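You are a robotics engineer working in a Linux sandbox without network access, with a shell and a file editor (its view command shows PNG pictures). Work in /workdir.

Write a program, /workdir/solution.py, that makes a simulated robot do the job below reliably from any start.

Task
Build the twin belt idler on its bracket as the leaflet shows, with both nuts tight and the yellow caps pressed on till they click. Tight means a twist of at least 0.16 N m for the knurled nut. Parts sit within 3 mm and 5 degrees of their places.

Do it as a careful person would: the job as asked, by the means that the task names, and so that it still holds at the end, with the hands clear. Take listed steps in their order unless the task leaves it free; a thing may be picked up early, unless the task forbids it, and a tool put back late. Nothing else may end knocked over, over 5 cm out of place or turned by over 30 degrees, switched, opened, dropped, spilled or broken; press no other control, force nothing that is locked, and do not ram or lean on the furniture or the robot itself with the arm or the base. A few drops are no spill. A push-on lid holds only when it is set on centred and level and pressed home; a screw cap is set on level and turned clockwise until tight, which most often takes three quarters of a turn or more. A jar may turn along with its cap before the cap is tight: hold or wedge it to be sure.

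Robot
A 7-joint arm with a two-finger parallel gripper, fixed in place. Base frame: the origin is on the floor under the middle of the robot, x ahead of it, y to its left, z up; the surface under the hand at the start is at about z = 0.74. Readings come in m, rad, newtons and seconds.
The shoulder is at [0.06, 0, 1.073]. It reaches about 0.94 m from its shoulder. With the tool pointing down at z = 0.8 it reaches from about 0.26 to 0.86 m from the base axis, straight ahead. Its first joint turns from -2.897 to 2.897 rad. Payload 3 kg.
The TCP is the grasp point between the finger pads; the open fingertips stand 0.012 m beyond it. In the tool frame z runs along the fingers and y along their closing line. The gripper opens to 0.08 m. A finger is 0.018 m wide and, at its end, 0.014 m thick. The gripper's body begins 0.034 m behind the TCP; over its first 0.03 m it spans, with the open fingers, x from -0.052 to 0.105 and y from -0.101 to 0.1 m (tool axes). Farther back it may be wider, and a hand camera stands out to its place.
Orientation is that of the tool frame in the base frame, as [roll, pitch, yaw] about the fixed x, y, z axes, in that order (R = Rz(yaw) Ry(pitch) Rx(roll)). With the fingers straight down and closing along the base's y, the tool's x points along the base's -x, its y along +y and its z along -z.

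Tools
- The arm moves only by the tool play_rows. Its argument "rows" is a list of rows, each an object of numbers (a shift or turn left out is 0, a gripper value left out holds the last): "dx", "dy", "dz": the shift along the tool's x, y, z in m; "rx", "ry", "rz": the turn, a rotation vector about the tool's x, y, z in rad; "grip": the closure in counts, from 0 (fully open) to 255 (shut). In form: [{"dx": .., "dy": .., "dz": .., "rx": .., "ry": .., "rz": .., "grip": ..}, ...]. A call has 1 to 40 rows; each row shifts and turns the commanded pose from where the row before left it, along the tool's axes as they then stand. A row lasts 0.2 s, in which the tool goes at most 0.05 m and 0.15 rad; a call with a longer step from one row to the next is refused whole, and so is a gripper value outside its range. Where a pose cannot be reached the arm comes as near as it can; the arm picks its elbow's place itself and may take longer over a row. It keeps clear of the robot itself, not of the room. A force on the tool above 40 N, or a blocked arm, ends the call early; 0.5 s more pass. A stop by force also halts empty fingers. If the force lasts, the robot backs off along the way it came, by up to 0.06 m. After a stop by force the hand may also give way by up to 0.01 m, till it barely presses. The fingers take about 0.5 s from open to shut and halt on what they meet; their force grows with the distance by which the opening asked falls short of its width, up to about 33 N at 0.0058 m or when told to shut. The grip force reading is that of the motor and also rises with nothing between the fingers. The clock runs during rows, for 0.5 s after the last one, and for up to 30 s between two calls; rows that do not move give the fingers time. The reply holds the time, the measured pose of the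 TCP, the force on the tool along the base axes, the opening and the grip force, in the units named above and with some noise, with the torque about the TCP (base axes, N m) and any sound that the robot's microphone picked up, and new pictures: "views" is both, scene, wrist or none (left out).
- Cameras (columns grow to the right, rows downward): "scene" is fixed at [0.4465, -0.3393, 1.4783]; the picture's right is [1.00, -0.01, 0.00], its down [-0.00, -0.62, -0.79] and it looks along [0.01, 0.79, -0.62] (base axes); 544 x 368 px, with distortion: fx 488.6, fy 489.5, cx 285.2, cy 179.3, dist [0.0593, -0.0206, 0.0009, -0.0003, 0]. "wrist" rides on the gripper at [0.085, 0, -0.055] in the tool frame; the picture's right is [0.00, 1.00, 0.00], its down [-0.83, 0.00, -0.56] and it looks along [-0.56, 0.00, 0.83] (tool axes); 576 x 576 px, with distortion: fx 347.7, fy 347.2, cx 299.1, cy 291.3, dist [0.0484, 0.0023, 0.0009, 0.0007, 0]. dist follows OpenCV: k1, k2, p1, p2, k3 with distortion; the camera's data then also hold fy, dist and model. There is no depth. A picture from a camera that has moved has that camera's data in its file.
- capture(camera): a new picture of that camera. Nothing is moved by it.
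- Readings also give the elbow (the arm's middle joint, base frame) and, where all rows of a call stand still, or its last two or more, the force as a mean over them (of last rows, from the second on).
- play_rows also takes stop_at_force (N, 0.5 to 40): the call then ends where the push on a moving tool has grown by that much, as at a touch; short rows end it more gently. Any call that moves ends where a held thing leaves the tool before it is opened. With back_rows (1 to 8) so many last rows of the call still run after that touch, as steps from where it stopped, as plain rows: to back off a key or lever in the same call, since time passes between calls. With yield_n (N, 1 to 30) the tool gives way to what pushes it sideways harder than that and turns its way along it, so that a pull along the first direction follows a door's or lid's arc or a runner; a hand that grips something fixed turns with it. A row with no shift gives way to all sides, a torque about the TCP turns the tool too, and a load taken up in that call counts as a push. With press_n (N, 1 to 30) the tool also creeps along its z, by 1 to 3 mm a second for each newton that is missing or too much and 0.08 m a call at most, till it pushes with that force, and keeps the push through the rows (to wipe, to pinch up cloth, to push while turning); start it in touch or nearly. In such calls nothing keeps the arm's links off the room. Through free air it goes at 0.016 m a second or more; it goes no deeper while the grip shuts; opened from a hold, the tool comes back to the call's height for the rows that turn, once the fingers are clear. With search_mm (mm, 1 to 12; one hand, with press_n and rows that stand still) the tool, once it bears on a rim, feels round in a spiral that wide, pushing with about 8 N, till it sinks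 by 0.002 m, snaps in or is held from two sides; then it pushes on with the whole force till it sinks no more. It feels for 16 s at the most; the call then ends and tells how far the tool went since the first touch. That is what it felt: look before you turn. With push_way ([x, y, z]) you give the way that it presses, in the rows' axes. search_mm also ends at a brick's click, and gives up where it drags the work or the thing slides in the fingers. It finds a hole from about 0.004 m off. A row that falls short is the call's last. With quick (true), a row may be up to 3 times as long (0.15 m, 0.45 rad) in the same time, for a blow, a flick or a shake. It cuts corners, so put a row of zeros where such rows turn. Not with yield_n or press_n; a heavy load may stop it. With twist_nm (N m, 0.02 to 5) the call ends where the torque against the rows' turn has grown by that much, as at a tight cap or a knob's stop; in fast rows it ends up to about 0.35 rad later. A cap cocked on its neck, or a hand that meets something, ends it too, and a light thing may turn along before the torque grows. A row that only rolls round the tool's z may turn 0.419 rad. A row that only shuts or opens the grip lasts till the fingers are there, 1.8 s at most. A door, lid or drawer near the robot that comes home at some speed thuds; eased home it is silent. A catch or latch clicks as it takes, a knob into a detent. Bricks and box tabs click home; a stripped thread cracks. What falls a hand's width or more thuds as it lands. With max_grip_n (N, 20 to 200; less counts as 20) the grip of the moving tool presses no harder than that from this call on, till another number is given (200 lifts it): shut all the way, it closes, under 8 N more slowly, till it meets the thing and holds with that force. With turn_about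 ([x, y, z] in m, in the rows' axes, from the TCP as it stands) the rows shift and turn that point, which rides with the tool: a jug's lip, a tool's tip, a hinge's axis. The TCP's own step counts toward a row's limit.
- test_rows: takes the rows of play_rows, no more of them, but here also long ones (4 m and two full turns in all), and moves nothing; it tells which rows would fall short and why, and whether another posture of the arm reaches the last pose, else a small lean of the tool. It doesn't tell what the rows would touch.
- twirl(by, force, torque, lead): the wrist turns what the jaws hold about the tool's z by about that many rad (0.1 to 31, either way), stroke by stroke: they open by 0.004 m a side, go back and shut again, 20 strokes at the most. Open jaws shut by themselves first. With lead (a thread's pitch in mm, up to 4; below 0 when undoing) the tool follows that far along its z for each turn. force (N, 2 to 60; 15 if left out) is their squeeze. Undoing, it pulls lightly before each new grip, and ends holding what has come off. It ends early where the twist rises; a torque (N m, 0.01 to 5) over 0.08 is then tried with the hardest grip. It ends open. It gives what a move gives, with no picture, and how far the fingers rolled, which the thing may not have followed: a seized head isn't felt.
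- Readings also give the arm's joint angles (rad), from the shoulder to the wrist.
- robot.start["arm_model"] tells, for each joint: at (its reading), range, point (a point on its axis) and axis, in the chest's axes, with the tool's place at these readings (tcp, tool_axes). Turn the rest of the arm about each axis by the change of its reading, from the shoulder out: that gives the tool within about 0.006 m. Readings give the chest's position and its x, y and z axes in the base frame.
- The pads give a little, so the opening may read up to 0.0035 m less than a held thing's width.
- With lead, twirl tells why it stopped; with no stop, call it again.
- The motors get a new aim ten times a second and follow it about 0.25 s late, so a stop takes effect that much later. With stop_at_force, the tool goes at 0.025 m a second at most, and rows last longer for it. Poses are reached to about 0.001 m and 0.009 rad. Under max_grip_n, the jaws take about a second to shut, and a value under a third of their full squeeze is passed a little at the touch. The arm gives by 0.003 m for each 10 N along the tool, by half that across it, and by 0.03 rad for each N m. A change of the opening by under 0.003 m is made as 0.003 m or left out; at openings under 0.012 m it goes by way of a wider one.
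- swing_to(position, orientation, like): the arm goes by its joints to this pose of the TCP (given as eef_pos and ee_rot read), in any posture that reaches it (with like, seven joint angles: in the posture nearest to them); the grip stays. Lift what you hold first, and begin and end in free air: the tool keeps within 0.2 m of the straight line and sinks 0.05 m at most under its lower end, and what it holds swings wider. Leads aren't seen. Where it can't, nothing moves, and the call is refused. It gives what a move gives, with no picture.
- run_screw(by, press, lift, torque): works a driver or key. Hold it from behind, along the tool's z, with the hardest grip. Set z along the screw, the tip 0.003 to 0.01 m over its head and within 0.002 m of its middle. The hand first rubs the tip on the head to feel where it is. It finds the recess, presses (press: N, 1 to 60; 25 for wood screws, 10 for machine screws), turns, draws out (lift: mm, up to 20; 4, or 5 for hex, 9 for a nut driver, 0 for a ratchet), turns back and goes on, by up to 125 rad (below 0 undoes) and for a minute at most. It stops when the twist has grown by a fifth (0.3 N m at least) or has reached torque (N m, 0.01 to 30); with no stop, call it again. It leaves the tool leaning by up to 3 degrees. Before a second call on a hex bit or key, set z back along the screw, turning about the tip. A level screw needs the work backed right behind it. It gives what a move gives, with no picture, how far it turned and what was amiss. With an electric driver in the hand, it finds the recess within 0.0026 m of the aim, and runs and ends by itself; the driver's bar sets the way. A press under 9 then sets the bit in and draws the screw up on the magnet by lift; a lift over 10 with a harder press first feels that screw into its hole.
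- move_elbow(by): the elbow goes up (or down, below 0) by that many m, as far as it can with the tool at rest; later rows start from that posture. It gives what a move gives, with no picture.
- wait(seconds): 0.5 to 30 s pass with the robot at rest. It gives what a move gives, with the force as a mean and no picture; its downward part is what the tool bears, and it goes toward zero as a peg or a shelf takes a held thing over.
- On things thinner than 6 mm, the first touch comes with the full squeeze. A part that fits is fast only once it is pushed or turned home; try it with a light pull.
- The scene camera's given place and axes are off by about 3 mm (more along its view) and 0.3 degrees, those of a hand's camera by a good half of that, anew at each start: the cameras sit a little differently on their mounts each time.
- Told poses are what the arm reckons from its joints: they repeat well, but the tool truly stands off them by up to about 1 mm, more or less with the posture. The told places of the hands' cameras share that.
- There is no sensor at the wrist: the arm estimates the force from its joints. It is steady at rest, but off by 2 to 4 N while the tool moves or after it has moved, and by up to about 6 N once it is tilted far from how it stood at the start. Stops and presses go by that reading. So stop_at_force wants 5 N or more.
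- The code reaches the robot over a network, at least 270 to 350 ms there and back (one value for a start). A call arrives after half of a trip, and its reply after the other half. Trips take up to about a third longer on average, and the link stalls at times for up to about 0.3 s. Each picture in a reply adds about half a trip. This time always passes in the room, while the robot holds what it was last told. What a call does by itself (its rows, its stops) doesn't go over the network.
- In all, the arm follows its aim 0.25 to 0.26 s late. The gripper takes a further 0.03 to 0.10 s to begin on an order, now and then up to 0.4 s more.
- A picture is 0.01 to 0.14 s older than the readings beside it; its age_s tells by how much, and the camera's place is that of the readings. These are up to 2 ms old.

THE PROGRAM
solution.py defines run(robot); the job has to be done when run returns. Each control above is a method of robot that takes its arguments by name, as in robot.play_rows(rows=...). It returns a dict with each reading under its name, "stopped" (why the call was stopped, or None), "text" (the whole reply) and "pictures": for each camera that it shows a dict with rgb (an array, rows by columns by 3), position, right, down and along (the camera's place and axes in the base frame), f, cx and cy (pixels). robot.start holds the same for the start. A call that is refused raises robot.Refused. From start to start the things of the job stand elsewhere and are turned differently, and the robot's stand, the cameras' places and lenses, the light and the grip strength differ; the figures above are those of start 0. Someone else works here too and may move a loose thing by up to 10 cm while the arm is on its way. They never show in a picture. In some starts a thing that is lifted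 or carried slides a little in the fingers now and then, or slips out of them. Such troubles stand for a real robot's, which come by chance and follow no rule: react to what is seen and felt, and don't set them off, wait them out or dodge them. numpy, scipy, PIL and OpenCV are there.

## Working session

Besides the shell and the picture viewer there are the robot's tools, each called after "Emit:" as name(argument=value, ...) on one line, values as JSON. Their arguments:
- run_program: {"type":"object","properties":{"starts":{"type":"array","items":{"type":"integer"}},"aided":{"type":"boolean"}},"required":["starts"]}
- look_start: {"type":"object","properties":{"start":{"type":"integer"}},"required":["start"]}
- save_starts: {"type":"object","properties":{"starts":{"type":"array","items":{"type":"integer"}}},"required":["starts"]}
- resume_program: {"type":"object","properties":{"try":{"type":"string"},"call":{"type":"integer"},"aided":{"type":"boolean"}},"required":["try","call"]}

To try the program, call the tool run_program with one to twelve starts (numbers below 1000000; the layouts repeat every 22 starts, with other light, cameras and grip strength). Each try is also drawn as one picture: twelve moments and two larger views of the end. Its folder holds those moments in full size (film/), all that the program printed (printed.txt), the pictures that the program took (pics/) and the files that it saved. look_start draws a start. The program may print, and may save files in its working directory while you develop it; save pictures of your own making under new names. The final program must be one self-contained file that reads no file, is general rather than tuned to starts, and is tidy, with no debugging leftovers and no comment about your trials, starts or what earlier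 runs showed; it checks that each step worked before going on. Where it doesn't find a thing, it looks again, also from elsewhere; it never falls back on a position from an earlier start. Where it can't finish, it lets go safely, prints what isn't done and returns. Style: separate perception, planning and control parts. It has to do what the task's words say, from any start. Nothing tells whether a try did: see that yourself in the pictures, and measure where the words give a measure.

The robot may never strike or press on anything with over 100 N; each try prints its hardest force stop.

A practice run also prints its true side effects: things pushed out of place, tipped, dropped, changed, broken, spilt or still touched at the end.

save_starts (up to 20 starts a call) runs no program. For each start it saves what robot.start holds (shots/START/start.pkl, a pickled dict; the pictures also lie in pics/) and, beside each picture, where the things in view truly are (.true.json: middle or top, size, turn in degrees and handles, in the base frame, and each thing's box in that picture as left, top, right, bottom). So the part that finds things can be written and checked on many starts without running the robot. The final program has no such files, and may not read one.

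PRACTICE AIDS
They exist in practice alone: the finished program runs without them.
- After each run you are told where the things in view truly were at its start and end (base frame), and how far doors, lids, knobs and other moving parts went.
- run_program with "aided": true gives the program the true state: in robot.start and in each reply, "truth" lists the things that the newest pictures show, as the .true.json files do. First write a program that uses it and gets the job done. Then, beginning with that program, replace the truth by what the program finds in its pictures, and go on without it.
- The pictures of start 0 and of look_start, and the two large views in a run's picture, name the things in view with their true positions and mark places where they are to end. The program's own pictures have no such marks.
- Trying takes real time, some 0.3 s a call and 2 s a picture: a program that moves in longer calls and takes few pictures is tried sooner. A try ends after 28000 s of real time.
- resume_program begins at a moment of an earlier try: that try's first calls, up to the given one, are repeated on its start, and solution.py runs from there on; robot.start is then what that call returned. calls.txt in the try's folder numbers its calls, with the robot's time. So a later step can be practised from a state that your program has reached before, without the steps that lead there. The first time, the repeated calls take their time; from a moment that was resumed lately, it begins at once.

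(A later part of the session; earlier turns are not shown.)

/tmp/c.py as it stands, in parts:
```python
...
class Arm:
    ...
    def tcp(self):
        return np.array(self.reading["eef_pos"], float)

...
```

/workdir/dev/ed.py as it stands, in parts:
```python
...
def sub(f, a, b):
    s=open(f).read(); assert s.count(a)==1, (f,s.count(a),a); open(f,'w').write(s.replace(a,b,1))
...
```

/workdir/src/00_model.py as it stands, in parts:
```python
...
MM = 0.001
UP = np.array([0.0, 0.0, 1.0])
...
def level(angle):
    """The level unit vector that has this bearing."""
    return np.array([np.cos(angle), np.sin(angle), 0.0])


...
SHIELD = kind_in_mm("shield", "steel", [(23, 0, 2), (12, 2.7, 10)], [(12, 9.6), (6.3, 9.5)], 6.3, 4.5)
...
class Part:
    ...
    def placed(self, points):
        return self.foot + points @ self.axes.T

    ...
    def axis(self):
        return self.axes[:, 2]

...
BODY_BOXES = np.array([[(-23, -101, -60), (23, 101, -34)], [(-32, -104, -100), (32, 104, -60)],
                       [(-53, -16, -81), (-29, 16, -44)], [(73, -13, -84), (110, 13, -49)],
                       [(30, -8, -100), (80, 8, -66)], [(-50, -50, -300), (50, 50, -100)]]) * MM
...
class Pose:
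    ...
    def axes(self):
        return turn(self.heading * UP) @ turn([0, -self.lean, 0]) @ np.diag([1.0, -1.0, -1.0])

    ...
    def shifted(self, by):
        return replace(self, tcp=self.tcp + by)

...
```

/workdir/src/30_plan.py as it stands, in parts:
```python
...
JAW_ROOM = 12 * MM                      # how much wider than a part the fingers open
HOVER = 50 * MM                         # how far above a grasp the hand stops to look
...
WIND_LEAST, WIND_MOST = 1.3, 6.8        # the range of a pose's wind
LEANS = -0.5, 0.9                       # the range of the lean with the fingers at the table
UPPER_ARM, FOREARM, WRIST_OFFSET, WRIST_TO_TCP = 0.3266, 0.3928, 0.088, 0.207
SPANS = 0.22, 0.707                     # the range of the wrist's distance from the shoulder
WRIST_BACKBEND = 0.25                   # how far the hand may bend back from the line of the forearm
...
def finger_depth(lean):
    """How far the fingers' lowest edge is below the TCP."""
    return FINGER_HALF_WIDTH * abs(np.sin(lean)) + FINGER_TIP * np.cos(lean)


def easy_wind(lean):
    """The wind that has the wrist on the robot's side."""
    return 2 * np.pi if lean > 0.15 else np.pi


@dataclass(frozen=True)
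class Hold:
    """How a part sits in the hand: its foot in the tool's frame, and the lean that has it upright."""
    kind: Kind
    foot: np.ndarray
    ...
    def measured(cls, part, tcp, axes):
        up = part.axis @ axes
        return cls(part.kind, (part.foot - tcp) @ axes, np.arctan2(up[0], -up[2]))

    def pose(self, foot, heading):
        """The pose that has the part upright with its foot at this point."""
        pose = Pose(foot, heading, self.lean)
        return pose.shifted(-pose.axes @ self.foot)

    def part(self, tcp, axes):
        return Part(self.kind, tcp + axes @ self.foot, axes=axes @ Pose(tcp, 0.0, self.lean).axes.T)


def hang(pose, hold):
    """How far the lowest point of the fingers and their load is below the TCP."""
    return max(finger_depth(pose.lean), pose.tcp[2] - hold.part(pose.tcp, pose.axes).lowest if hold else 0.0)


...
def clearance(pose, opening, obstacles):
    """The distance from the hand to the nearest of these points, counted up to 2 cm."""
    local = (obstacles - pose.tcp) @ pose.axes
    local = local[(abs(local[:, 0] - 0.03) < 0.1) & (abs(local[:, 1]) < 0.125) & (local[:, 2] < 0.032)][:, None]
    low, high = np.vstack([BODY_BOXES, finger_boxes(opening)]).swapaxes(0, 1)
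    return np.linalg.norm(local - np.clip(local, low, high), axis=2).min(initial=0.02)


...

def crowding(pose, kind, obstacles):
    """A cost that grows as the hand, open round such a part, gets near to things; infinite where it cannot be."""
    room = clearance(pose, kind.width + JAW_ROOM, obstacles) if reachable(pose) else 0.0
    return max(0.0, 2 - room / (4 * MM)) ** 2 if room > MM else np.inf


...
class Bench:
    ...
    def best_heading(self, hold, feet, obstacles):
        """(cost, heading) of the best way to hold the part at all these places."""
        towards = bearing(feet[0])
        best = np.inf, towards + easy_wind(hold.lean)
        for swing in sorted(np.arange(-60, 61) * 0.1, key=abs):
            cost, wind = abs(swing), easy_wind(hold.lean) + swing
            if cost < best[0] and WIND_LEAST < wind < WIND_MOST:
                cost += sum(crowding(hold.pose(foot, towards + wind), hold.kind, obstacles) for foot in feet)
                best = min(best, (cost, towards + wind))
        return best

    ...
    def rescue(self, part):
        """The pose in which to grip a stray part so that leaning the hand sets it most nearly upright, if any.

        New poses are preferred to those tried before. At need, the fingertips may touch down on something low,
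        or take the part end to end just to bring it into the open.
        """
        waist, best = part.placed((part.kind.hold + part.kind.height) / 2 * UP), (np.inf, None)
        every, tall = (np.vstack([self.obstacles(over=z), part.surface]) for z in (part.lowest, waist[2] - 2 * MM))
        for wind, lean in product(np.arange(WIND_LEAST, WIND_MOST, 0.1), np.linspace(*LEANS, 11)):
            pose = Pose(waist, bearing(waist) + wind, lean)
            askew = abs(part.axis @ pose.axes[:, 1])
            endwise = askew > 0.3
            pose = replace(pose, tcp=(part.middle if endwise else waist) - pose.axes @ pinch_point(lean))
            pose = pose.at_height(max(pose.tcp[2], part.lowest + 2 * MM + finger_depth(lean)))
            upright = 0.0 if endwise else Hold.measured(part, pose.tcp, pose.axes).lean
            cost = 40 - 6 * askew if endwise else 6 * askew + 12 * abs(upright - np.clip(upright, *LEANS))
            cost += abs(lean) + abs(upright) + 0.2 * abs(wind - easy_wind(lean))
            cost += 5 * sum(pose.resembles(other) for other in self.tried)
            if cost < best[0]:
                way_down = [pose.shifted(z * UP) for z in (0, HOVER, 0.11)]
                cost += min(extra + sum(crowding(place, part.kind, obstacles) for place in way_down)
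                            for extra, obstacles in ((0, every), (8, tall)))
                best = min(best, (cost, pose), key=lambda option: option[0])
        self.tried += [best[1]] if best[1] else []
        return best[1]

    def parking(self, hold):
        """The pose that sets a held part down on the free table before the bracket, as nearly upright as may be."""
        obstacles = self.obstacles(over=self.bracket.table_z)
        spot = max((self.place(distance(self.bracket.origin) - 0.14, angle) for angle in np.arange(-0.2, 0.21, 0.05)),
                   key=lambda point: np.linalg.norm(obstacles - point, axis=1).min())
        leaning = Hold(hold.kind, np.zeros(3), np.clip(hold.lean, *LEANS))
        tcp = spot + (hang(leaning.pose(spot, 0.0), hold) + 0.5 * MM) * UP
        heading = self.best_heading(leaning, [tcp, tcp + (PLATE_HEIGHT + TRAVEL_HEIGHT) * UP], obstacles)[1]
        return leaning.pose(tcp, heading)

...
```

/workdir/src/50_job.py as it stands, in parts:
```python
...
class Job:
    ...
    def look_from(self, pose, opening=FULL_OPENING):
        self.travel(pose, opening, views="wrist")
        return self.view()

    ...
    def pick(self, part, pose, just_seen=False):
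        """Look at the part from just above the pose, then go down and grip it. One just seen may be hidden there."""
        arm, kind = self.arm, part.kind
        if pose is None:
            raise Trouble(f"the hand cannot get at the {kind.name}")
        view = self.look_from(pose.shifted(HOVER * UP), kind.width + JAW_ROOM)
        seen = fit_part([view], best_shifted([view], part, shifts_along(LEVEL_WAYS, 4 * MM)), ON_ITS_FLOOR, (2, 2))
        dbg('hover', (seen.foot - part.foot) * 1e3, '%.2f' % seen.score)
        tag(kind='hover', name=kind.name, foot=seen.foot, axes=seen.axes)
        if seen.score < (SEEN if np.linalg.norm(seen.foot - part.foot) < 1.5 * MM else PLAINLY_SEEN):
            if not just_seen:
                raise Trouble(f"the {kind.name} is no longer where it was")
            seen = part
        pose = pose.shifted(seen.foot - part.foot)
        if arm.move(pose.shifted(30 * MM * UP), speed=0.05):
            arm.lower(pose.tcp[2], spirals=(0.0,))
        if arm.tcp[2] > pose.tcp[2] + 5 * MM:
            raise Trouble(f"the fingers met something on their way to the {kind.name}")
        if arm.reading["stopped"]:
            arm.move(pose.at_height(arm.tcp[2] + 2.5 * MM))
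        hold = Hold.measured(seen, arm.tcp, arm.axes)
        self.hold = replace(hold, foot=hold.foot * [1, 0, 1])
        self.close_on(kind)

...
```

```bash
cd /workdir && cat src/40_arm.py; cat dev/exp.sh dev/build.sh dev/clean.sh dev/ed.py; cat dev/e66.py
```

```text
# =============================================================================
# Control
# =============================================================================

ROW_SECONDS, MOST_ROWS, ROW_SHIFT, ROW_TURN, ROW_ROLL = 0.2, 40, 0.048, 0.14, 0.41
STILL = {"dx": 0.0}
EASY_JOINTS = 0.0, 0.0, 2.1, 0.0, 1.0, 0.0  # all but the first, with the hand upright at shoulder height
HOLDING_FORCE = 1.0
SPIRALS = 1.2 * MM, 3 * MM
YIELD = 0.3 * MM    # how far the arm gives for each newton along the fingers
GIVE = 0.5 * MM     # how far the hand lags its aim for each newton that it presses with


def row(shift, rotation=(0.0, 0.0, 0.0)):
    return dict(zip(("dx", "dy", "dz", "rx", "ry", "rz"), map(float, (*shift, *rotation))))


def clipped(vector, length):
    return vector * length / max(np.linalg.norm(vector), length)


def grip_row(opening):
    return {"grip": int(np.clip(round(255 * (1 - opening / FULL_OPENING)), 0, 255))}


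class Arm:
    """Moves the hand through poses. Rows count from the robot's last aim, so that aim is tracked here."""

    def __init__(self, robot):
        self.robot, self.sounds = robot, set()
        self.start_from(robot.start)

    def start_from(self, reading):
        self.reading = reading
        self.aim_tcp, self.aim_axes = self.tcp, self.axes
        self.pose = self.measured_pose(bearing(self.tcp) + np.pi - self.reading["joint angles"][6])

    def measured_pose(self, rough_heading):
        side = self.axes[:, 0]
        return Pose(self.tcp, rough_heading + wrap(np.arctan2(side[1], side[0]) - rough_heading), np.arcsin(side[2]))

    @property
    def tcp(self):
        return np.array(self.reading["eef_pos"], float)

    @property
    def axes(self):
        return Rotation.from_euler("xyz", self.reading["ee_rot"]).as_matrix()

    @property
    def opening(self):
        return self.reading["gripper_width"]

    @property
    def lost_load(self):
        return "left the tool" in (self.reading["stopped"] or "")

    @property
    def heard_click(self):
        return any(word in sound for sound in self.sounds for word in ("click", "snap"))

    @property
    def contorted(self):
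        """Whether the upper arm or the forearm has rolled so far that joints may run into their stops."""
        joints = self.reading["joint angles"]
        return abs(joints[2]) > 1.1 or abs(joints[4]) > 1.8

    def swing(self, pose):
        """Go by the joints to an upright pose in free air, and into the posture that has the elbow on top."""
        angles = Rotation.from_matrix(pose.axes).as_euler("xyz")
        with suppress(self.robot.Refused):
            self.start_from(self.robot.swing_to(position=pose.tcp.tolist(), orientation=angles.tolist(),
                                                like=[float(bearing(pose.tcp)), *EASY_JOINTS]))

    def play(self, rows, in_touch=False, **options):
        """Play rows and follow the aim along. Tells whether they ran to their end."""
        self.reading = self.robot.play_rows(rows=rows, **options)
        self.sounds.add(str(self.reading.get("heard")))
        for step in rows:
            self.aim_tcp = self.aim_tcp + self.aim_axes @ [step.get(key, 0.0) for key in ("dx", "dy", "dz")]
            self.aim_axes = self.aim_axes @ turn([step.get(key, 0.0) for key in ("rx", "ry", "rz")])
        miss, twist = self.tcp - self.aim_tcp, Rotation.from_matrix(self.aim_axes.T @ self.axes).as_rotvec()
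        arrived = not self.reading["stopped"] and np.linalg.norm(miss) < 6 * MM and np.linalg.norm(twist) < 0.05
        if arrived and in_touch:
            return True
        self.aim_tcp = self.aim_tcp + (0.5 if arrived else 1.0) * miss
        self.aim_axes = self.aim_axes @ turn((0.3 if np.linalg.norm(twist) < 0.03 else 1.0) * twist)
        if not arrived:
            self.pose = self.measured_pose(self.pose.heading)
        return arrived

    def move(self, *poses, speed=0.2, opening=None, **options):
        """Go through the poses in turn and come to rest. Tells whether the hand got there."""
        steps = steps_through([self.pose, *poses], speed * ROW_SECONDS, ROW_TURN - 0.02)
        while steps:
            batch, steps = steps[:MOST_ROWS - 2], steps[MOST_ROWS - 2:]
            rows, tcp, axes = [], self.aim_tcp, self.aim_axes
            for pose in batch:
                shift = clipped((pose.tcp - tcp) @ axes, ROW_SHIFT)
                rotation = clipped(Rotation.from_matrix(axes.T @ pose.axes).as_rotvec(), ROW_TURN)
                rows.append(row(shift, rotation))
                tcp, axes = tcp + axes @ shift, axes @ turn(rotation)
            if opening is not None:
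                rows[0].update(grip_row(opening))
            self.pose = batch[-1]
            if not self.play(rows + [STILL] * 2, **(dict(options, views="none") if steps else options)):
                return False
        return True

    def drag(self, tcp):
        """Take the TCP to a point, letting the hand turn where a joint is at its stop."""
        for _ in range(8):
            if self.move(replace(self.pose, tcp=tcp)) or self.reading["stopped"]:
                break

    def grip(self, opening, **options):
        self.play([grip_row(opening), STILL], **options)

    def grips(self):
        """Whether the fingers hold something. On rubber their force flickers, so a low reading is taken again."""
        if self.reading["grip_force"] < HOLDING_FORCE:
            self.play([STILL] * 3, views="wrist")
        return self.opening > 4 * MM and self.reading["grip_force"] >= HOLDING_FORCE

    def feel_round(self, radius, force=8.0):
        """Push down lightly while going round in a spiral, so that a part that has caught finds its way on."""
        middle = self.pose.shifted(-force * YIELD * UP)
        count = 8 * round(1 + radius / (0.7 * MM))
        spiral = [middle.shifted(radius * (i + 1) / count * level(i * np.pi / 4)) for i in range(count)]
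        self.move(middle, *spiral, middle, in_touch=True)
        self.pose = replace(self.pose, tcp=self.tcp)

    def lower(self, z, spirals=SPIRALS):
        """Go straight down to this height. Tells whether the hand got there.

        Wherever it catches, it feels round in these spirals one by one; 0 stands for a plain new try.
        """
        caught, untried = np.inf, []
        for _ in range(10):
            self.move(self.pose.at_height(z), speed=0.025, stop_at_force=8)
            dbg('lower', '%.1f' % ((self.tcp[2] - z) * 1e3), untried)
            if self.lost_load or self.tcp[2] < z + 1.5 * MM:
                return not self.lost_load
            if self.tcp[2] < caught - 2 * MM:
                caught, untried = self.tcp[2], list(spirals)
            if not untried:
                break
            if radius := untried.pop(0):
                self.feel_round(radius)
            if self.lost_load:
                break
        return False

    def roll(self, angle, sink=0.0, step=ROW_ROLL):
        """Rows that roll the upright hand clockwise by this angle, as seen from above, while it sinks."""
        count = max(1, int(np.ceil(abs(angle) / step)))
        self.pose = Pose(self.pose.tcp - sink * UP, self.pose.heading - angle)
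        return [row((0, 0, sink / count), (0, 0, angle / count))] * count

    def press(self, force):
        """Press along the fingers for two seconds."""
        self.play([STILL] * 10, press_n=force)
        self.pose = replace(self.pose, tcp=self.tcp)
        self.aim_tcp = self.tcp + GIVE * force * self.axes[:, 2]
#!/bin/bash
# exp.sh FILE : src + experiment (defines run) + proxy
cd /workdir && cat src/*.py $1 dev/proxy.py > solution.py && python3 -c "import ast;ast.parse(open('solution.py').read())"
#!/bin/bash
cd /workdir && cat src/*.py dev/proxy.py > solution.py && python3 -c "import ast;ast.parse(open('solution.py').read())"
#!/bin/bash
cd /workdir && cat src/*.py | grep -v '^\s*\(dbg\|tag\)(' > ${1:-solution.py} && python3 -c "import ast;ast.parse(open('${1:-solution.py}').read())"
M,V,P,L,A,J=['/workdir/src/'+f for f in ('00_model.py','10_view.py','20_parts.py','30_plan.py','40_arm.py','50_job.py')]
def sub(f, a, b):
    s=open(f).read(); assert s.count(a)==1, (f,s.count(a),a); open(f,'w').write(s.replace(a,b,1))
def between(f, a, b, new):
    s=open(f).read(); i=s.index(a); j=s.index(b,i) if b else len(s); open(f,'w').write(s[:i]+new+s[j:])
from ed import *
sub(L,"np.linspace(-0.12, 0, 13), np.linspace(-0.12, 0.12, 25)","np.linspace(-0.15, 0, 16), np.linspace(-0.18, 0.18, 37)")
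sub(L,'''                near = np.linalg.norm(way - part.foot[:2], axis=2) < kind.radius + part.kind.radius + 4 * MM
                toll += near * part.kind.height / (8 * MM)
''','''                apart = np.linalg.norm(way - part.foot[:2], axis=2) / (kind.radius + part.kind.radius + 5 * MM)
                toll += np.maximum(1 - apart, 0) * part.kind.height / (2 * MM)
''')
```

```bash
cd /workdir && cat src/20_parts.py; ls runs | tail -15; tail -8 runs/052_start573/calls.txt; cat runs/052_start573/printed.txt
```

```text
# ----- the leaflet and the cards ---------------------------------------------

def find_leaflet(views, bracket):
    """The leaflet's foot is the line behind the bracket along which the table gives way to white paper."""
    cell, reach = 4 * MM, 0.45
    along, behind = np.arange(-reach, reach, cell), np.arange(0.04, 0.3, cell)
    span, best = round(LEAFLET_WIDTH / cell), (0.0, None)
    for yaw in bracket.yaw + np.radians(np.arange(-30, 31)):
        grid = (bracket.point(0, 0, -PLATE_HEIGHT) + behind[:, None, None] * level(yaw)
                + along[:, None] * level(yaw + np.pi / 2))
        votes, looks = 0.0, 1e-6
        for view in views:
            paper, seen = sample(view.rgb, view.project(grid))[..., 0] > 0.58 * WHITE, view.sees(grid)
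            seen = seen[2:] & seen[:-2]
            votes, looks = votes + (seen & paper[2:] & ~paper[:-2]), looks + seen
        share = cv2.blur(votes / looks, (span, 1), borderType=cv2.BORDER_CONSTANT)
        i, j = np.unravel_index(share.argmax(), share.shape)
        if share[i, j] > best[0]:
            best = share[i, j], Leaflet(grid[i + 1, j], yaw)
    return best[1] if best[0] > 0.35 else None


def find_cards(views, bracket):
    """Points all over the kits' cards: the places at their height where no picture shows the table."""
    ticks = np.arange(-0.55, 0.55, 6 * MM)
    grid = bracket.point(0, 0, CARD_HEIGHT - PLATE_HEIGHT) + lattice(ticks, ticks, [0.0]).reshape(len(ticks), -1, 3)
    seen = np.array([view.sees(grid) for view in views])
    table = np.array([is_table(sample(cv2.blur(view.rgb, (3, 3)), view.project(grid))) for view in views])
    raised = (seen.any(0) & ~(seen & table).any(0)).astype(np.uint8)
    return grid[cv2.morphologyEx(raised, cv2.MORPH_OPEN, np.ones((3, 3))) > 0]


# ----- the loose parts -------------------------------------------------------

CHAMFER, CAP_SOCKET = 0.5 * MM, 5.3 * MM


def part_outline(part, eye, flank_points=5):
    """Points and tangents of the edges that an eye sees of a part, in the part's own frame."""
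    kind, eye = part.kind, (eye - part.foot) @ part.axes
    brim = kind.rims[:, 1].min()
    if kind in REVERSIBLE and eye[2] < 0:
        points, tangents = part_outline(Part(kind, np.zeros(3)), kind.height * UP - eye, flank_points)
        return kind.height * UP - points, tangents
    curves = [circle(radius, z, 40) for radius, z in [*kind.rims, (kind.bore or CAP_SOCKET, CHAMFER)]]
    away, towards = np.hypot(*eye[:2]), np.arctan2(eye[1], eye[0])
    for radius, bottom, top in kind.drums:
        if top - bottom > 2.5 * MM:
            curves.append(circle(radius, bottom + CHAMFER, 40))
        if top < kind.height:
            curves.append(circle(radius, top, 40))
        if away > radius and top - bottom > 5 * MM:
            for side in (LEFT, RIGHT):
                flank = radius * level(towards + side * np.arccos(radius / away))
                curves.append(line(flank + bottom * UP, flank + min(top, brim) * UP, flank_points))
    points, tangents = joined(curves)
    x, y, z = (points + np.arange(1, 60, 1.5)[:, None, None] * MM * unit(eye - points)).T
    off_axis = np.hypot(x, y)
    walls = [(kind.bore + 0.1 * MM, radius, bottom + CHAMFER, min(top, brim)) for radius, bottom, top in kind.drums]
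    covered = np.any([(off_axis >= inner) & (off_axis < outer - 0.2 * MM) & (z > bottom) & (z < top)
                      for inner, outer, bottom, top in walls + [(0.0, *drum) for drum in part.among]], (0, 2))
    return points[~covered] * [1 + 0.6 * part.squash, 1 - part.squash, 1], tangents[~covered]


def placed_outline(part, eye):
    """The same edges in the base frame, thinned out so that the eye sees their points evenly spread."""
    points, tangents = part_outline(part, eye, 12)
    points, ray = part.placed(points), unit(part.middle - eye)
    across = np.linalg.svd(ray[None])[2][1:].T
    cells = np.floor((points - part.middle) @ across / (part.kind.radius / 7))
    kept = np.unique(cells @ [1, 1000], return_index=True)[1]
    return points[kept], tangents[kept] @ part.axes.T


def leeway(shifts, tilts=(0.0, 0.0), axes=np.eye(3)):
    """How far a part may be off, as rows of (shift, turn): in mm along the axes, and about the first two."""
    return np.block([[(axes * shifts * MM).T, np.zeros((3, 3))], [np.zeros((2, 3)), (axes[:, :2] * tilts).T]])


ON_ITS_FLOOR, ON_ITS_STUD, ANYHOW = leeway((3, 3, 0.3)), leeway((0.5, 0.5, 2)), leeway((3, 3, 3), (0.2, 0.2))
LEVEL_WAYS = np.eye(3)[:2]


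def shifts_along(ways, reach, pitch=0.3 * MM):
    """A grid of shifts along these ways."""
    return lattice(*[np.arange(-reach, reach, pitch)] * len(ways)) @ ways


def agreement(view, part, shifts):
    """For each shift of the part, how well the picture's edges agree with its outline, in all directions; at most 1."""
    points, tangents = placed_outline(part, view.eye)
    seen = view.sees(points)
    if seen.mean() < 0.5:
        return np.zeros(len(shifts))
    expected = doubled(*view.trace(points[seen], tangents[seen])[1].T)
    matches = (sample(view.grain, view.project(points[seen] + shifts[:, None])) * expected).sum(2)
    one_sided = np.linalg.norm(matches @ (expected - expected.mean(0)), axis=1) / seen.sum()
    return (matches.mean(1) - 0.5 * one_sided) * variety(expected)


def variety(grain):
    """1 for edges that run in all directions, down to 0 for parallel ones."""
    return min(1.0, 2.2 * (1 - np.linalg.norm(grain.mean(0))))


def likeliest(parts, count=None):
    return sorted(parts, key=lambda part: -part.score)[:count]


def best_shifted(views, part, shifts):
    """The part at the shift that agrees best with the pictures; small shifts are preferred."""
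    scores, lengths = np.mean([agreement(view, part, shifts) for view in views], 0), np.linalg.norm(shifts, axis=1)
    best = np.argmax(scores - 0.1 * lengths / lengths.max())
    return replace(part, foot=part.foot + shifts[best], score=scores[best])


def fit_part(views, guess, freedoms, reaches):
    """Fit a part to pictures, searching ever more narrowly for its edges."""
    outlines = [part_outline(guess, view.eye) for view in views]
    middle = guess.kind.height / 2 * UP

    def moved(step):
        change = step @ freedoms
        axes = turn(change[3:]) @ guess.axes
        return replace(guess, foot=guess.placed(middle) + change[:3] - axes @ middle, axes=axes)

    def residuals(step, measured, scale):
        part = moved(step)
        misfits = [view.misfit(part.placed(points), edges) for view, points, edges in measured]
        return np.r_[softened(np.concatenate(misfits), scale), step]

    step, part = np.zeros(len(freedoms)), guess
    for reach in reaches:
        measured = []
        for view, (points, tangents) in zip(views, outlines):
            seen = view.sees(part.placed(points))
            if seen.mean() > 0.5:
                edges = view.nearest_edges(part.placed(points[seen]), tangents[seen] @ part.axes.T, reach)
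                measured.append((view, points[seen], edges))
        if not measured:
            return replace(guess, score=0.0, looks=0)
        step = least_squares(residuals, step, args=(measured, reach / 4), ftol=1e-3).x
        part = moved(step)
    return replace(part, score=np.mean([likeness(view, part) for view, _, _ in measured]), looks=len(measured))


def pixels_apart(view, part, other):
    """How far the outlines of two fits of one part lie apart in the picture."""
    points = part_outline(part, view.eye)[0]
    return np.linalg.norm(view.project(part.placed(points)) - view.project(other.placed(points)), axis=1).mean()


def likeness(view, part):
    """How well the picture's edges and colour bear out the part, from 0 to 1."""
    kind, facing = part.kind, unit(view.eye - part.middle) @ part.axis

    def colours(points):
        return sample(view.rgb, view.project(points[view.sees(points)]))

    radii = [(kind.width / 2 + kind.bore) / 2]
    if kind is CAP:
        radii = np.array([1, 3, 5] if facing > 0 else [3, 6.5, 7.5]) * MM
    face = colours(part.placed(joined(circle(radius, kind.height * (facing > 0), 24) for radius in radii)[0]))
    if len(face) < 6:
        return 0.0
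    hollow = np.percentile(face[:, 0], 10) < 0.7 * np.median(face[:, 0])
    if kind is CAP and abs(facing) > 0.4 and hollow == (facing > 0):
        return 0.0
    coloured = COLOURS[kind.colour](face if part.tilt < 1 or kind is BEARING else colours(part.surface))
    return max(agreement(view, part, np.zeros((1, 3)))[0], 0.0) * min(1.0, 2 * coloured.mean())


def doubled(x, y):
    """Vectors with twice the angle, so that an edge counts the same whichever side is the darker."""
    return np.stack([x * x - y * y, 2 * x * y], -1)


def edge_grain(rgb):
    """The doubled direction of the edge at each pixel; its length goes from 0 to 1 with the edge's contrast."""
    tone = cv2.GaussianBlur(np.sqrt(rgb), (0, 0), 0.8)
    dx, dy = (cv2.Scharr(tone, cv2.CV_32F, *order) / 32 for order in ((1, 0), (0, 1)))
    return doubled(dx, dy).sum(2) / ((dx * dx + dy * dy).sum(2) + 0.03)[..., None]


def spot_tops(view, floor):
    """(kind, pixel) for each place where the picture shows the rings and the colour of that kind's top."""
    cell = (view.eye[2] - floor) / 280
    ticks = np.arange(-320, 320) * cell
    grid = view.on_plane([view.matrix[:2, 2]], floor) + np.dstack(np.meshgrid(ticks, ticks, [0.0]))
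    pixels = view.project(grid)
    plan = sample(view.rgb, pixels)
    grain = edge_grain(plan) * view.sees(grid)[..., None]

    def along_ring(image, radius, weight=lambda x, y: 1.0):
        x, y = np.meshgrid(*[np.arange(-round(radius) - 2, round(radius) + 3.0)] * 2)
        ring = np.maximum(0, 1 - abs(np.hypot(x, y) - radius))
        return cv2.filter2D(image.astype(np.float32), -1, ring * weight(x / radius, y / radius) / ring.sum())

    def roundness(radius):
        return sum(along_ring(grain[..., i], radius, lambda x, y: doubled(x, y)[..., i]) for i in (0, 1))

    spots = []
    for kind in KINDS:
        scale = (view.eye[2] - floor) / (view.eye[2] - floor - kind.height) / cell
        radii = [kind.radius - CHAMFER] if kind is CAP else kind.rims[:, 0]
        colour = along_ring(COLOURS[kind.colour](plan), scale * (kind.width / 2 + kind.bore) / 2)
        score = np.mean([roundness(scale * radius) for radius in radii], 0) * np.minimum(1, 2 * colour)
        peaks = (score == cv2.dilate(score, np.ones((15, 15)))) & (score > 0.3)
        spots += [(kind, pixel) for pixel in pixels[peaks][np.argsort(-score[peaks])[:10]]]
    return spots


def card_round(view, point, radius):
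    """Whether a kit's white card, rather than the table, shows on a circle round the point."""
    ring = circle(radius, point[2], 24, point)[0]
    colours = sample(view.rgb, view.project(ring[view.sees(ring)]))
    return is_steel(colours).sum() >= is_table(colours).sum()


def find_parts(views, floors, may_stand, least_score):
    """The kits' upright parts in these pictures. Where two claim the same pixels, the better match has them."""
    claims = []
    for view in views:
        for kind, pixel in spot_tops(view, floors[0]):
            on_card, on_table = (view.on_plane([pixel], floor + kind.height)[0] - kind.height * UP for floor in floors)
            guess = Part(kind, on_card if card_round(view, on_card, kind.radius + 6 * MM) else on_table)
            known = any(claim.kind is kind and np.linalg.norm(claim.foot - guess.foot) < 2 * MM for claim in claims)
            if not known and may_stand(guess.foot) and likeness(view, guess) > 0.7 * least_score:
                claims.append(fit_part(views, guess, ON_ITS_FLOOR, (3, 2)))
    parts = []
    for claim in likeliest(claims):
        wanted = number_of(claim.kind, parts) < number_of(claim.kind, STEPS)
        if wanted and claim.score > least_score and not any(overlap(views, claim, part) for part in parts):
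            parts.append(claim)
    return parts


def overlap(views, claim, part):
    """Whether two parts would stand in each other, or a view shows the claim's top within the part."""
    top = claim.placed(claim.kind.height * UP)
    for view in views:
        hull = cv2.convexHull(view.project(part.surface).astype(np.float32))
        if view.sees(top[None])[0] and cv2.pointPolygonTest(hull, tuple(map(float, view.project(top))), False) > 0:
            return True
    return np.linalg.norm((claim.foot - part.foot)[:2]) < 0.8 * (claim.kind.radius + part.kind.radius)


# ----- parts that have strayed -----------------------------------------------

def directions(count):
    """Unit vectors spread evenly over the sphere, from straight up to straight down."""
    return [np.sqrt(1 - z * z) * level(2.39996 * i) + z * UP for i, z in enumerate(np.linspace(1, -1, count))]


def ways_to_lie(kind):
    """The directions that a part's axis may have."""
    return [axis for axis in directions(140) if axis[2] > -0.1 or kind not in REVERSIBLE]


def spot_strays(view, kind, point):
    """Ways for a part to lie near the point and at its height, matched tile by tile against the picture."""
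    tile, guesses = 96, []
    grain, colour = cv2.GaussianBlur(view.grain, (0, 0), 1.0), COLOURS[kind.colour](view.rgb).astype(np.float32)
    for centre in product(*(range(tile // 2, size, tile) for size in view.rgb.shape[1::-1])):
        middle = view.on_plane([centre], point[2])[0]
        if np.linalg.norm(middle - point) > 0.22:
            continue
        half = int(abs(view.project(middle + kind.radius * np.array(directions(20))) - centre).max() * 1.6) + 2
        window = np.dstack(np.meshgrid(*[np.arange(tile + 2 * half) - tile // 2 - half] * 2)) + centre
        patch = sample(grain, window) * (sample(view.hidden, window) == 0)[..., None]
        coloured = np.minimum(1, 8 * cv2.blur(sample(colour, window), (half, half))[half:-half, half:-half])
        in_tile = []
        for axis in ways_to_lie(kind) if coloured.max() > 0.5 else ():
            part = Part.around(kind, middle, axis)
            pixels, normals = view.trace(*placed_outline(part, view.eye))
            if variety(doubled(*normals.T)) < 1:
                continue
            stencil = np.zeros((2 * half + 1, 2 * half + 1, 2), np.float32)
            cells = np.clip((pixels - centre).round().astype(int) + half, 0, 2 * half)
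            np.add.at(stencil, tuple(cells.T[::-1]), doubled(*normals.T) / len(pixels))
            _, score, _, peak = cv2.minMaxLoc(cv2.matchTemplate(patch, stencil, cv2.TM_CCORR) * coloured)
            found = view.on_plane([window[peak[1] + half, peak[0] + half]], point[2])[0]
            in_tile.append(replace(Part.around(kind, found, axis), score=score))
        guesses += likeliest(in_tile, 8)
    return likeliest(guesses, 32)


def closeness(view, part):
    """The share of the part's outline that has an edge of the picture right on it."""
    points, tangents = placed_outline(part, view.eye)
    return (abs(view.misfit(points, view.nearest_edges(points, tangents, 2))) < 0.8).sum() / len(points)


def flatness(pair, part, floor):
    """The share of the part's edges that a pair of pictures puts in the same place on the floor."""
    own = shared = 1e-6
    for view, other in (pair, pair[::-1]):
        points, tangents = placed_outline(part, view.eye)
        starts, ends = (view.on_plane(view.project(points + step * tangents), floor) for step in (0.0, MM))
        here = view.support(points, tangents) * other.sees(starts)
        own += here.sum()
        shared += np.minimum(here, other.support(starts, unit(ends - starts + 1e-9))).sum()
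    return shared / own


def is_solid(views, part, floors):
    """Whether a match stands out from the floors, as print does not."""
    views = [view for view in views if view.sees(part.surface).mean() > 0.5]
    if len(views) < 2 or part.tilt < 0.12:
        return len(views) > 1
    return all(flatness((views[0], views[-1]), part, floor) < max(0.65, part.score + 0.1) for floor in floors)


def fit_stray(views, guess, freedoms):
    """Fit a rough guess. Its score also counts how closely the edges lie, since shading can mimic an outline."""
    part = fit_part(views, fit_part(views, guess, freedoms, (3,)), freedoms, (2, 2))
    close = [closeness(view, part) for view in views if view.sees(part.surface).mean() > 0.5]
    return replace(part, score=(part.score + min(np.mean(close), 2 * part.score)) / 2 if len(close) > 1 else 0.0)


def find_stray(views, kind, point, may_lie):
    """The best match in the pictures for a part near a point of the table that may lie in any way, on anything."""
    floors = point[2] + np.array([0.0, CARD_HEIGHT, PLATE_HEIGHT])

    def fitted(guesses):
        parts = (fit_stray(views, guess, ANYHOW) for guess in guesses)
        return [part for part in parts if may_lie(part) and is_solid(views, part, floors[:2])]

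    def evidence(part):
        """A match counts more where its outline is long and where the part would rest on flat ground."""
        length = sum(len(placed_outline(part, view.eye)[0]) for view in views)
        afloat = abs(part.lowest - floors).min()
        return part.score * length ** 0.3 * (1.12 if abs(np.sin(2 * part.tilt)) < 0.25 and afloat < 2 * MM else 1.0)

    guesses = []
    for view in views:
        for guess in spot_strays(view, kind, point + 20 * MM * UP):
            ray = view.eye - guess.middle
            guesses.append(best_shifted(views, guess, np.outer(np.arange(-17, 65, 1.5) * MM, ray / ray[2])))
    fits = fitted(likeliest(filter(may_lie, guesses), 10))
    if not fits:
        return None
    middle, shifts = max(fits, key=evidence).middle, shifts_along(np.eye(3), 9 * MM, 1.5 * MM)
    turned = [best_shifted(views, Part.around(kind, middle, axis), shifts) for axis in ways_to_lie(kind)]
    of_each_tilt = [max(turned[i:i + 12], key=evidence) for i in range(0, len(turned), 12)]
    on_its_side = likeliest([best_shifted(views, Part.around(kind, middle, level(angle)), shifts)
                             for angle in np.arange(0, 2 * np.pi, 0.2)], 4)
    best = max(fits + fitted(of_each_tilt + on_its_side), key=evidence)
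    upright = fit_stray(views, turned[0], leeway((3, 3, 3)))
    return upright if evidence(upright) > 0.95 * evidence(best) else best
051_start561
051_start562
051_start563
052_start564
052_start565
052_start566
052_start567
052_start568
052_start569
052_start570
052_start571
052_start572
052_start573
052_start577
052_start580
176 626.0 s play_rows
177 658.0 s play_rows
178 659.7 s play_rows
179 661.5 s play_rows
180 681.2 s play_rows
181 683.0 s play_rows
182 684.7 s play_rows
183 716.3 s play_rows
right shield: the shield slipped out of the fingers
right shield: the hand cannot get at the shield
right shield: the hand cannot get at the shield
right shield: the hand cannot get at the shield
right shield: the hand cannot get at the shield
right shield: the hand cannot get at the shield
Stopped: the right shield cannot be fitted. Not fitted: right shield, left nut, right nut, left cap, right cap.
```

```bash
cd /workdir && cat dev/proxy.py; tail -32 runs/052_start573/calls.txt; ls runs/052_start573 runs/052_start573/pics | tail -40; ls dev/e?.py; cat dev/exlib.py | head -60; cat dev/lib.py; nproc
```

```text
# ---- development wrapper ----
import pickle as _pickle, time as _time, builtins as _bi, traceback as _tb
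_W = globals().get("_W", 110); ALWAYS = globals().get("ALWAYS", False)
_logf = open('log.txt', 'w')
np.set_printoptions(precision=4, suppress=True, linewidth=220)
def dbg(*a):
    _logf.write(' '.join(map(str, a)) + '\n'); _logf.flush()
class _Proxy:
    def __init__(s, r):
        s._r = r; s.start = r.start; s.Refused = r.Refused; s.log = [r.start]; s.t0 = _time.time()
    def __getattr__(s, name):
        f = getattr(s._r, name)
        def call(**kw):
            r = f(**kw); r['kw'] = {k: v for k, v in kw.items()}; s.log.append(r)
            std = ('clock', 'eef_pos', 'ee_rot', 'contact_force', 'mean force', 'torque', 'gripper_width', 'grip_force', 'joint angles', 'elbow', 'joints allow', 'chest', 'truth')
            ex = [l[:_W] for l in r['text'].split('\n') if not l.startswith(std)]
            if 'eef_pos' in r:
                dbg('  #%d' % (len(s.log) - 1), 't%.0f/%.0f' % (r['clock'], _time.time() - s.t0), len(kw.get('rows', ())), {k: v for k, v in kw.items() if k != 'rows'} or '', r['eef_pos'], 'F', r['contact_force'], 'T', r['torque'][2], 'q7', r['joint angles'][6], 'w', r['gripper_width'], r['grip_force'], ex or '')
            else:
                dbg('  #%d' % (len(s.log) - 1), name, kw)
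            return r
        return call
_run = run
def run(robot):
    global _P
    _P = _Proxy(robot)
    try:
        _run(_P)
    except Exception:
        dbg(_tb.format_exc()); _bi.print(_tb.format_exc()[-150:])
    finally:
        _pickle.dump(_P.log, open('log.pkl', 'wb'))
def tag(**kw):
    _P.log[-1].setdefault('tags', {}).update(kw)
152 410.0 s play_rows
153 412.1 s play_rows
154 413.9 s play_rows
155 415.7 s play_rows
156 443.6 s play_rows
157 445.4 s play_rows
158 447.1 s play_rows
159 479.1 s play_rows
160 480.9 s play_rows
161 482.6 s play_rows
162 505.8 s play_rows
163 507.6 s play_rows
164 509.4 s play_rows
165 541.4 s play_rows
166 543.1 s play_rows
167 544.9 s play_rows
168 563.7 s play_rows
169 565.4 s play_rows
170 567.2 s play_rows
171 599.1 s play_rows
172 600.9 s play_rows
173 602.7 s play_rows
174 622.5 s play_rows
175 624.3 s play_rows
176 626.0 s play_rows
177 658.0 s play_rows
178 659.7 s play_rows
179 661.5 s play_rows
180 681.2 s play_rows
181 683.0 s play_rows
182 684.7 s play_rows
183 716.3 s play_rows
204_wrist.json
204_wrist.png
205_wrist.json
205_wrist.png
206_wrist.json
206_wrist.png
208_wrist.json
208_wrist.png
209_wrist.json
209_wrist.png
210_wrist.json
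210_wrist.png
211_wrist.json
211_wrist.png
212_wrist.json
212_wrist.png
213_wrist.json
213_wrist.png
215_wrist.json
215_wrist.png
216_wrist.json
216_wrist.png
217_wrist.json
217_wrist.png
218_wrist.json
218_wrist.png
219_wrist.json
219_wrist.png
220_wrist.json
220_wrist.png
222_wrist.json
222_wrist.png
223_wrist.json
223_wrist.png
224_wrist.json
224_wrist.png
225_wrist.json
225_wrist.png
226_wrist.json
226_wrist.png
dev/e1.py
dev/e2.py
dev/e3.py
dev/e4.py
dev/e5.py
dev/e6.py
dev/e7.py
dev/e8.py
dev/e9.py
dev/ed.py
import numpy as np, json, pickle
from scipy.spatial.transform import Rotation as Rot
_f=open('log.txt','w')
def print(*a): _f.write(' '.join(map(str,a))+'\n'); _f.flush()
np.set_printoptions(precision=4,suppress=True,linewidth=200)
DOWN=np.diag([-1.,1,-1])
def Rz(a): return Rot.from_euler('z',a).as_matrix()
def Ry(a): return Rot.from_euler('y',a).as_matrix()
def Rx(a): return Rot.from_euler('x',a).as_matrix()
class Arm:
    def __init__(s,robot):
        s.r=robot; s.last=robot.start; s.log=[s.last]; s.sync()
    def sync(s):
        s.p=np.array(s.last['eef_pos'],float); s.R=Rot.from_euler('xyz',s.last['ee_rot']).as_matrix()
    def call(s,name,tag='',**kw):
        s.last=r=getattr(s.r,name)(**kw); r['tag']=tag; s.log.append(r); s.sync()
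        std=('clock','eef_pos','ee_rot','contact_force','mean force','torque','gripper_width','grip_force','joint angles','elbow','joints allow','chest')
        ex=[l for l in r['text'].split('\n') if not l.startswith(std)]
        print(len(s.log)-1,tag,r['eef_pos'],'F',r['contact_force'],'T',r['torque'][2],'q7',r['joint angles'][6],'w',r['gripper_width'],r['grip_force'],ex)
        return r
    def go(s,p,R=None,views='none',still=2,step=0.04,tag='',grip=None,blind=False,**kw):
        p=np.array(p,float); R=s.R if R is None else R
        rv=Rot.from_matrix(s.R.T@R).as_rotvec()
        n=max(1,int(np.ceil(np.linalg.norm(p-s.p)/step)),int(np.ceil(np.linalg.norm(rv)/0.12)))
        rows=[];Rc=s.R.copy()
        for i in range(n):
            d=Rc.T@((p-s.p)/n); w=rv/n
            rows.append(dict(dx=d[0],dy=d[1],dz=d[2],rx=w[0],ry=w[1],rz=w[2]))
            Rc=Rc@Rot.from_rotvec(w).as_matrix()
        if grip is not None: rows[0]['grip']=grip
        rows+=[dict(dx=0.)]*still
        r=s.call('play_rows',tag+' %.4f'%p[2],rows=rows,views=views,**kw)
        if not r['stopped'] and 'press_n' not in kw:
            g=0.0 if blind else 0.5
            s.p=p+g*(s.p-p); s.R=R@Rot.from_rotvec(0.6*g*Rot.from_matrix(R.T@s.R).as_rotvec()).as_matrix()
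        return r
    def grip(s,g,n=4,**kw):
        p,R=s.p,s.R; r=s.call('play_rows','grip%d'%g,rows=[dict(grip=g)]+[dict(dx=0.)]*n,**kw); s.p,s.R=p,R; return r
    def save(s): pickle.dump(s.log,open('log.pkl','wb'))

def cnt(w): return int(np.clip(round(255*(1-w/0.08)),0,255))
BR=np.array([0.74071,0.04933,0.7629])
def at(y,z=0): return BR+Rz(-0.002)@np.array([0,y,z])
Z=np.array([0,0,1.])
def pick(a,xy,dia,tip,R=DOWN):
    p=np.array([xy[0],xy[1],0.748+tip+0.012])
    a.go([a.p[0],a.p[1],0.885],R); a.go([xy[0],xy[1],0.86],R,grip=cnt(dia+0.014))
    a.go(p+0.05*Z,R,'wrist',tag='hover'); a.go(p,R,'wrist',step=0.015,tag='down'); a.grip(255,views='wrist'); a.go([p[0],p[1],0.885],R,step=0.03)
def put(a,y,tip,ztop,zend,R=DOWN,f=7):
    o=(tip+0.012)*Z
    a.go(np.r_[at(y)[:2],0.885],R)
    a.go(at(y,ztop+0.006)+o,R,'wrist',step=0.02,tag='above')
    a.go(at(y,zend)+o,R,'wrist',step=0.002,tag='insert',stop_at_force=f,blind=True)
def release(a,dia):
    a.grip(cnt(dia+0.012),views='wrist'); a.go(a.p+0.03*Z,step=0.01,views='wrist',tag='up')
def press(a,n,k=10,**kw):
    a.call('play_rows','press%d'%n,rows=[dict(dx=0.)]*k,press_n=n,views='wrist',**kw)
import pickle,glob,time,sys,os,numpy as np
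np.set_printoptions(precision=2,suppress=True,linewidth=200)
exec(compile(''.join(open(f).read() for f in sorted(glob.glob('/workdir/src/*.py'))),'/workdir/solution.py','exec'))
def toolpose(r): return np.array(r['eef_pos']),Rotation.from_euler('xyz',r['ee_rot']).as_matrix()
def mkview(r,mount=np.zeros(6)):
    v=View(r['pictures']['wrist'],mount); v.hide_fingers(*toolpose(r),r['gripper_width']); return v
def montage(ims,cols,out='/workdir/pics/a.png'):
    h=max(i.shape[0] for i in ims); w=max(i.shape[1] for i in ims)
    M=np.zeros(((len(ims)+cols-1)//cols*h,cols*w,3),np.uint8)
    for k,i in enumerate(ims): M[k//cols*h:k//cols*h+i.shape[0],k%cols*w:k%cols*w+i.shape[1]]=i
    cv2.imwrite(out,M)
NAMES={'rubber mount':MOUNT,'mount liner':LINER,'spacer ring':SPACER,'ball bearing':BEARING,'distance tube':TUBE,'plain pulley':PLAIN_PULLEY,'ribbed pulley':RIBBED_PULLEY,'dust shield':SHIELD,'knurled nut':NUT,'thread cap':CAP}
def truth(r,L):
    T=[(NAMES[k['name']],np.array(k['centre'])) for k in r['truth'] if k['name'] in NAMES and NAMES[k['name']] not in (NUT,CAP)]
    sh=[k for k in L[0]['truth'] if k['name']=='dust shield']; p=[k for k in L[0]['truth'] if k['name']=='plain pulley'][0]; l=[k for k in L[0]['truth'] if k['name']=='mount liner'][0]
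    u=level(np.radians(p['yaw'])); w=np.cross(UP,u); o=np.array(sh[0]['centre'])
    for k,a in ((NUT,-.0117),(NUT,.052),(CAP,.115),(CAP,.170)): T.append((k,o+a*u-.074*w))
    return T
def data():
    C=pickle.load(open('/workdir/dev/cal.pkl','rb'))
    for f in C:
        m,o,y=C[f]; yield f[5:16],pickle.load(open(f,'rb')),m,Bracket(o,y)
def crop(v,part,size=300,label='',half=None):
    px=v.project(part.placed(part_outline(part,v.eye)[0])); c=(px.max(0)+px.min(0))/2; half=half or (px.max(0)-px.min(0)).max()*.7
    s=size/2/half; M=np.array([[s,0,size/2-s*c[0]],[0,s,size/2-s*c[1]]])
    im=cv2.warpAffine((255*np.clip(v.rgb/230,0,1)**.8).astype(np.uint8)[...,::-1].copy(),M,(size,size),flags=cv2.INTER_CUBIC)
    for p in px: cv2.circle(im,tuple(((p*s+M[:,2])*4).round().astype(int).tolist()),4,(0,255,0),-1,cv2.LINE_AA,2)
    im=im[::-1,::-1].copy(); cv2.putText(im,label,(3,14),0,.45,(255,0,255),1); return im
import re
def setup(run):
    txt=open('/workdir/runs/%s/log.txt'%run).read()
    m=np.array(re.search(r'calib \[(.*?)\]',txt)[1].split(),float)*MM
    b=Bracket(np.array(eval(re.search(r'origin=array\((.*?)\)',txt)[1])),float(re.search(r'yaw=np.float64\((.*?)\)',txt)[1]))
    return pickle.load(open('/workdir/runs/%s/log.pkl'%run,'rb')),m,b
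BYNAME={k.name:k for k in KINDS}
2
```

```bash
cd /workdir && cat > dev/e70.py <<'EOF'
from ed import *
sub(M,'''    @property
    def surface(self):
        return self.placed(self.kind.surface)
''','''    @property
    def by_rim(self):
        """Whether it has to be gripped by its rim: an overturned shield covers its own hub."""
        return self.kind is SHIELD and self.axis[2] < 0

    @property
    def waist(self):
        """The point at which it is gripped."""
        return self.placed((MM if self.by_rim else (self.kind.hold + self.kind.height) / 2) * UP)

    @property
    def width(self):
        return 2 * self.kind.radius if self.by_rim else self.kind.width

    @property
    def surface(self):
        return self.placed(self.kind.surface)
''')
sub(L,'''LEANS = -0.5, 0.9                       # the range of the lean with the fingers at the table
''','''LEANS = -0.5, 0.9                       # the range of the lean with the fingers at the table
TIPPING_LEAN = 1.45                     # takes an overturned shield past its balance
''')
sub(L,'''def easy_wind(lean):
    """The wind that has the wrist on the robot's side."""
    return 2 * np.pi if lean > 0.15 else np.pi
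''','''def easy_wind(lean):
    """The wind that has the wrist on the robot's side of the fingers, or beside them if they are nearly level."""
    return np.pi * (1.5 if lean > 1.1 else 2 if lean > 0.15 else 1)


def release_lean(hold):
    """The lean in which a stray part is put down. A shield cannot lie on its side, so it is righted in one go."""
    return np.clip(hold.lean, LEANS[0], TIPPING_LEAN if hold.kind is SHIELD else LEANS[1])
''')
sub(L,'''    """How far the lowest point of the fingers and their load is below the TCP."""
    return max(finger_depth(pose.lean), pose.tcp[2] - hold.part(pose.tcp, pose.axes).lowest if hold else 0.0)
''','''    """How far the lowest point of the hand and its load is below the TCP."""
    body = 2 * MM - (BODY_BOXES * pose.axes[2]).min(1).sum(1).min()
    return max(finger_depth(pose.lean), body, pose.tcp[2] - hold.part(pose.tcp, pose.axes).lowest if hold else 0.0)
''')
sub(L,'''def crowding(pose, kind, obstacles):
    """A cost that grows as the hand, open round such a part, gets near to things; infinite where it cannot be."""
    room = clearance(pose, kind.width + JAW_ROOM, obstacles)''','''def crowding(pose, width, obstacles):
    """A cost that grows as the hand, open round so wide a part, gets near to things; infinite where it cannot be."""
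    room = clearance(pose, width + JAW_ROOM, obstacles)''')
sub(L,"towards + wind), hold.kind, obstacles)","towards + wind), hold.kind.width, obstacles)")
sub(L,"crowding(place, part.kind, obstacles)","crowding(place, part.width, obstacles)")
sub(L,"waist, best = part.placed((part.kind.hold + part.kind.height) / 2 * UP), (np.inf, None)","waist, best = part.waist, (np.inf, None)")
sub(L,'''            upright = 0.0 if endwise else Hold.measured(part, pose.tcp, pose.axes).lean
            cost = 40 - 6 * askew if endwise else 6 * askew + 12 * abs(upright - np.clip(upright, *LEANS))
            cost += abs(lean) + abs(upright) + 0.2 * abs(wind - easy_wind(lean))
''','''            hold = Hold.measured(part, pose.tcp, pose.axes)
            cost = 40 - 6 * askew if endwise else 6 * askew + 12 * abs(hold.lean - release_lean(hold)) + abs(hold.lean)
            cost += abs(lean) + 0.2 * abs(wind - easy_wind(lean))
''')
sub(L,"np.zeros(3), np.clip(hold.lean, *LEANS))","np.zeros(3), release_lean(hold))")
sub(J,"view = self.look_from(pose.shifted(HOVER * UP), kind.width + JAW_ROOM)","view = self.look_from(pose.shifted(HOVER * UP), part.width + JAW_ROOM)")
EOF
cd dev && python3 e70.py && cd .. && sed -n 1,60p src/10_view.py && cat runs/052_start573/pics/00[0-3]_wrist.json; ls runs/052_start573/pics | head -30; ls runs/052_start573 runs/052_start573/film
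```

```text
# =============================================================================
# Perception
# =============================================================================

WHITE = 200.0


class View:
    """A picture and its camera. mount corrects the camera's told place and axes."""

    def __init__(self, picture, mount=np.zeros(6)):
        self.rgb = picture["rgb"].astype(np.float32)
        self.rgb *= WHITE / white_level(self.rgb)
        self.matrix = np.array([[picture["f"], 0, picture["cx"]],
                                [0, picture.get("fy", picture["f"]), picture["cy"]], [0, 0, 1.0]])
        self.distortion = np.array(picture.get("dist", np.zeros(5)), float)
        left, _, right = np.linalg.svd(np.column_stack([picture[k] for k in ("right", "down", "along")]))
        self.told_eye, self.told_axes = np.array(picture["position"], float), left @ right
        self.hidden = np.zeros(self.rgb.shape[:2], np.uint8)
        self.remount(mount)

    @cached_property
    def grain(self):
        return edge_grain(self.rgb)

    def remount(self, mount):
        self.eye = self.told_eye + self.told_axes @ mount[:3]
        self.axes = self.told_axes @ turn(mount[3:])
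        return self

    def project(self, points):
        local = (points - self.eye) @ self.axes
        depth = np.maximum(local[..., 2], 0.01)
        x, y = local[..., 0] / depth, local[..., 1] / depth
        k1, k2, p1, p2, k3 = self.distortion
        r2 = np.minimum(x * x + y * y, 2.0)
        gain = 1 + r2 * (k1 + r2 * (k2 + r2 * k3))
        bent = np.stack([x * gain + 2 * p1 * x * y + p2 * (r2 + 2 * x * x),
                         y * gain + 2 * p2 * x * y + p1 * (r2 + 2 * y * y)], -1)
        return bent * self.matrix.diagonal()[:2] + self.matrix[:2, 2]

    def on_plane(self, pixels, z):
        """Where the rays of these pixels meet the level plane at height z."""
        flat = cv2.undistortPoints(np.array(pixels, float).reshape(-1, 1, 2), self.matrix, self.distortion)
        rays = np.c_[flat[:, 0], np.ones(len(flat))] @ self.axes.T
        return self.eye + rays * ((z - self.eye[2]) / np.minimum(rays[:, 2], -0.05))[:, None]

    def contains(self, pixels, margin=3):
        size = np.array(self.rgb.shape[1::-1])
        return ((pixels > margin) & (pixels < size - 1 - margin)).all(-1)

    def hide(self, corners):
        """Mark what a convex body with these corners covers."""
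        hull = cv2.convexHull(self.project(corners).round().astype(np.int32))
        cv2.fillConvexPoly(self.hidden, hull, 1)
        cv2.polylines(self.hidden, [hull], True, 1, 5)

    def hide_fingers(self, tcp, axes, opening):
        for box in finger_boxes(opening):
            self.hide(tcp + lattice(*box.T) @ axes.T)
{"position": [0.0232, 0.5208, 1.0609], "right": [0.0019, 1.0, 0.0009], "down": [0.8268, -0.002, 0.5625], "along": [0.5625, -0.0004, -0.8268], "f": 347.7, "cx": 299.1, "cy": 291.3, "fy": 347.2, "dist": [0.0484, 0.0023, 0.0009, 0.0007, 0], "model": "radial", "age_s": 0.127}{"position": [0.3788, 0.4197, 1.0176], "right": [-0.7956, 0.6058, -0.0025], "down": [0.4999, 0.6589, 0.5621], "along": [0.3421, 0.4459, -0.8271], "f": 347.7, "cx": 299.1, "cy": 291.3, "fy": 347.2, "dist": [0.0484, 0.0023, 0.0009, 0.0007, 0], "model": "radial", "age_s": 0.127}{"position": [0.4851, 0.439, 0.9339], "right": [-0.9999, -0.011, 0.0022], "down": [-0.0079, 0.8254, 0.5646], "along": [-0.0079, 0.5645, -0.8254], "f": 347.7, "cx": 299.1, "cy": 291.3, "fy": 347.2, "dist": [0.0484, 0.0023, 0.0009, 0.0007, 0], "model": "radial", "age_s": 0.117}000_scene.json
000_scene.png
000_wrist.json
000_wrist.png
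001_wrist.json
001_wrist.png
002_wrist.json
002_wrist.png
004_wrist.json
004_wrist.png
005_wrist.json
005_wrist.png
007_wrist.json
007_wrist.png
008_wrist.json
008_wrist.png
010_wrist.json
010_wrist.png
011_wrist.json
011_wrist.png
013_wrist.json
013_wrist.png
014_wrist.json
014_wrist.png
018_wrist.json
018_wrist.png
020_wrist.json
020_wrist.png
025_wrist.json
025_wrist.png
runs/052_start573:
calls.txt
film
film.png
pics
printed.txt
solution.py

runs/052_start573/film:
00_0s.png
01_24s.png
02_59s.png
03_91s.png
04_114s.png
05_153s.png
06_190s.png
07_237s.png
08_298s.png
09_400s.png
10_541s.png
11_716s.png
```

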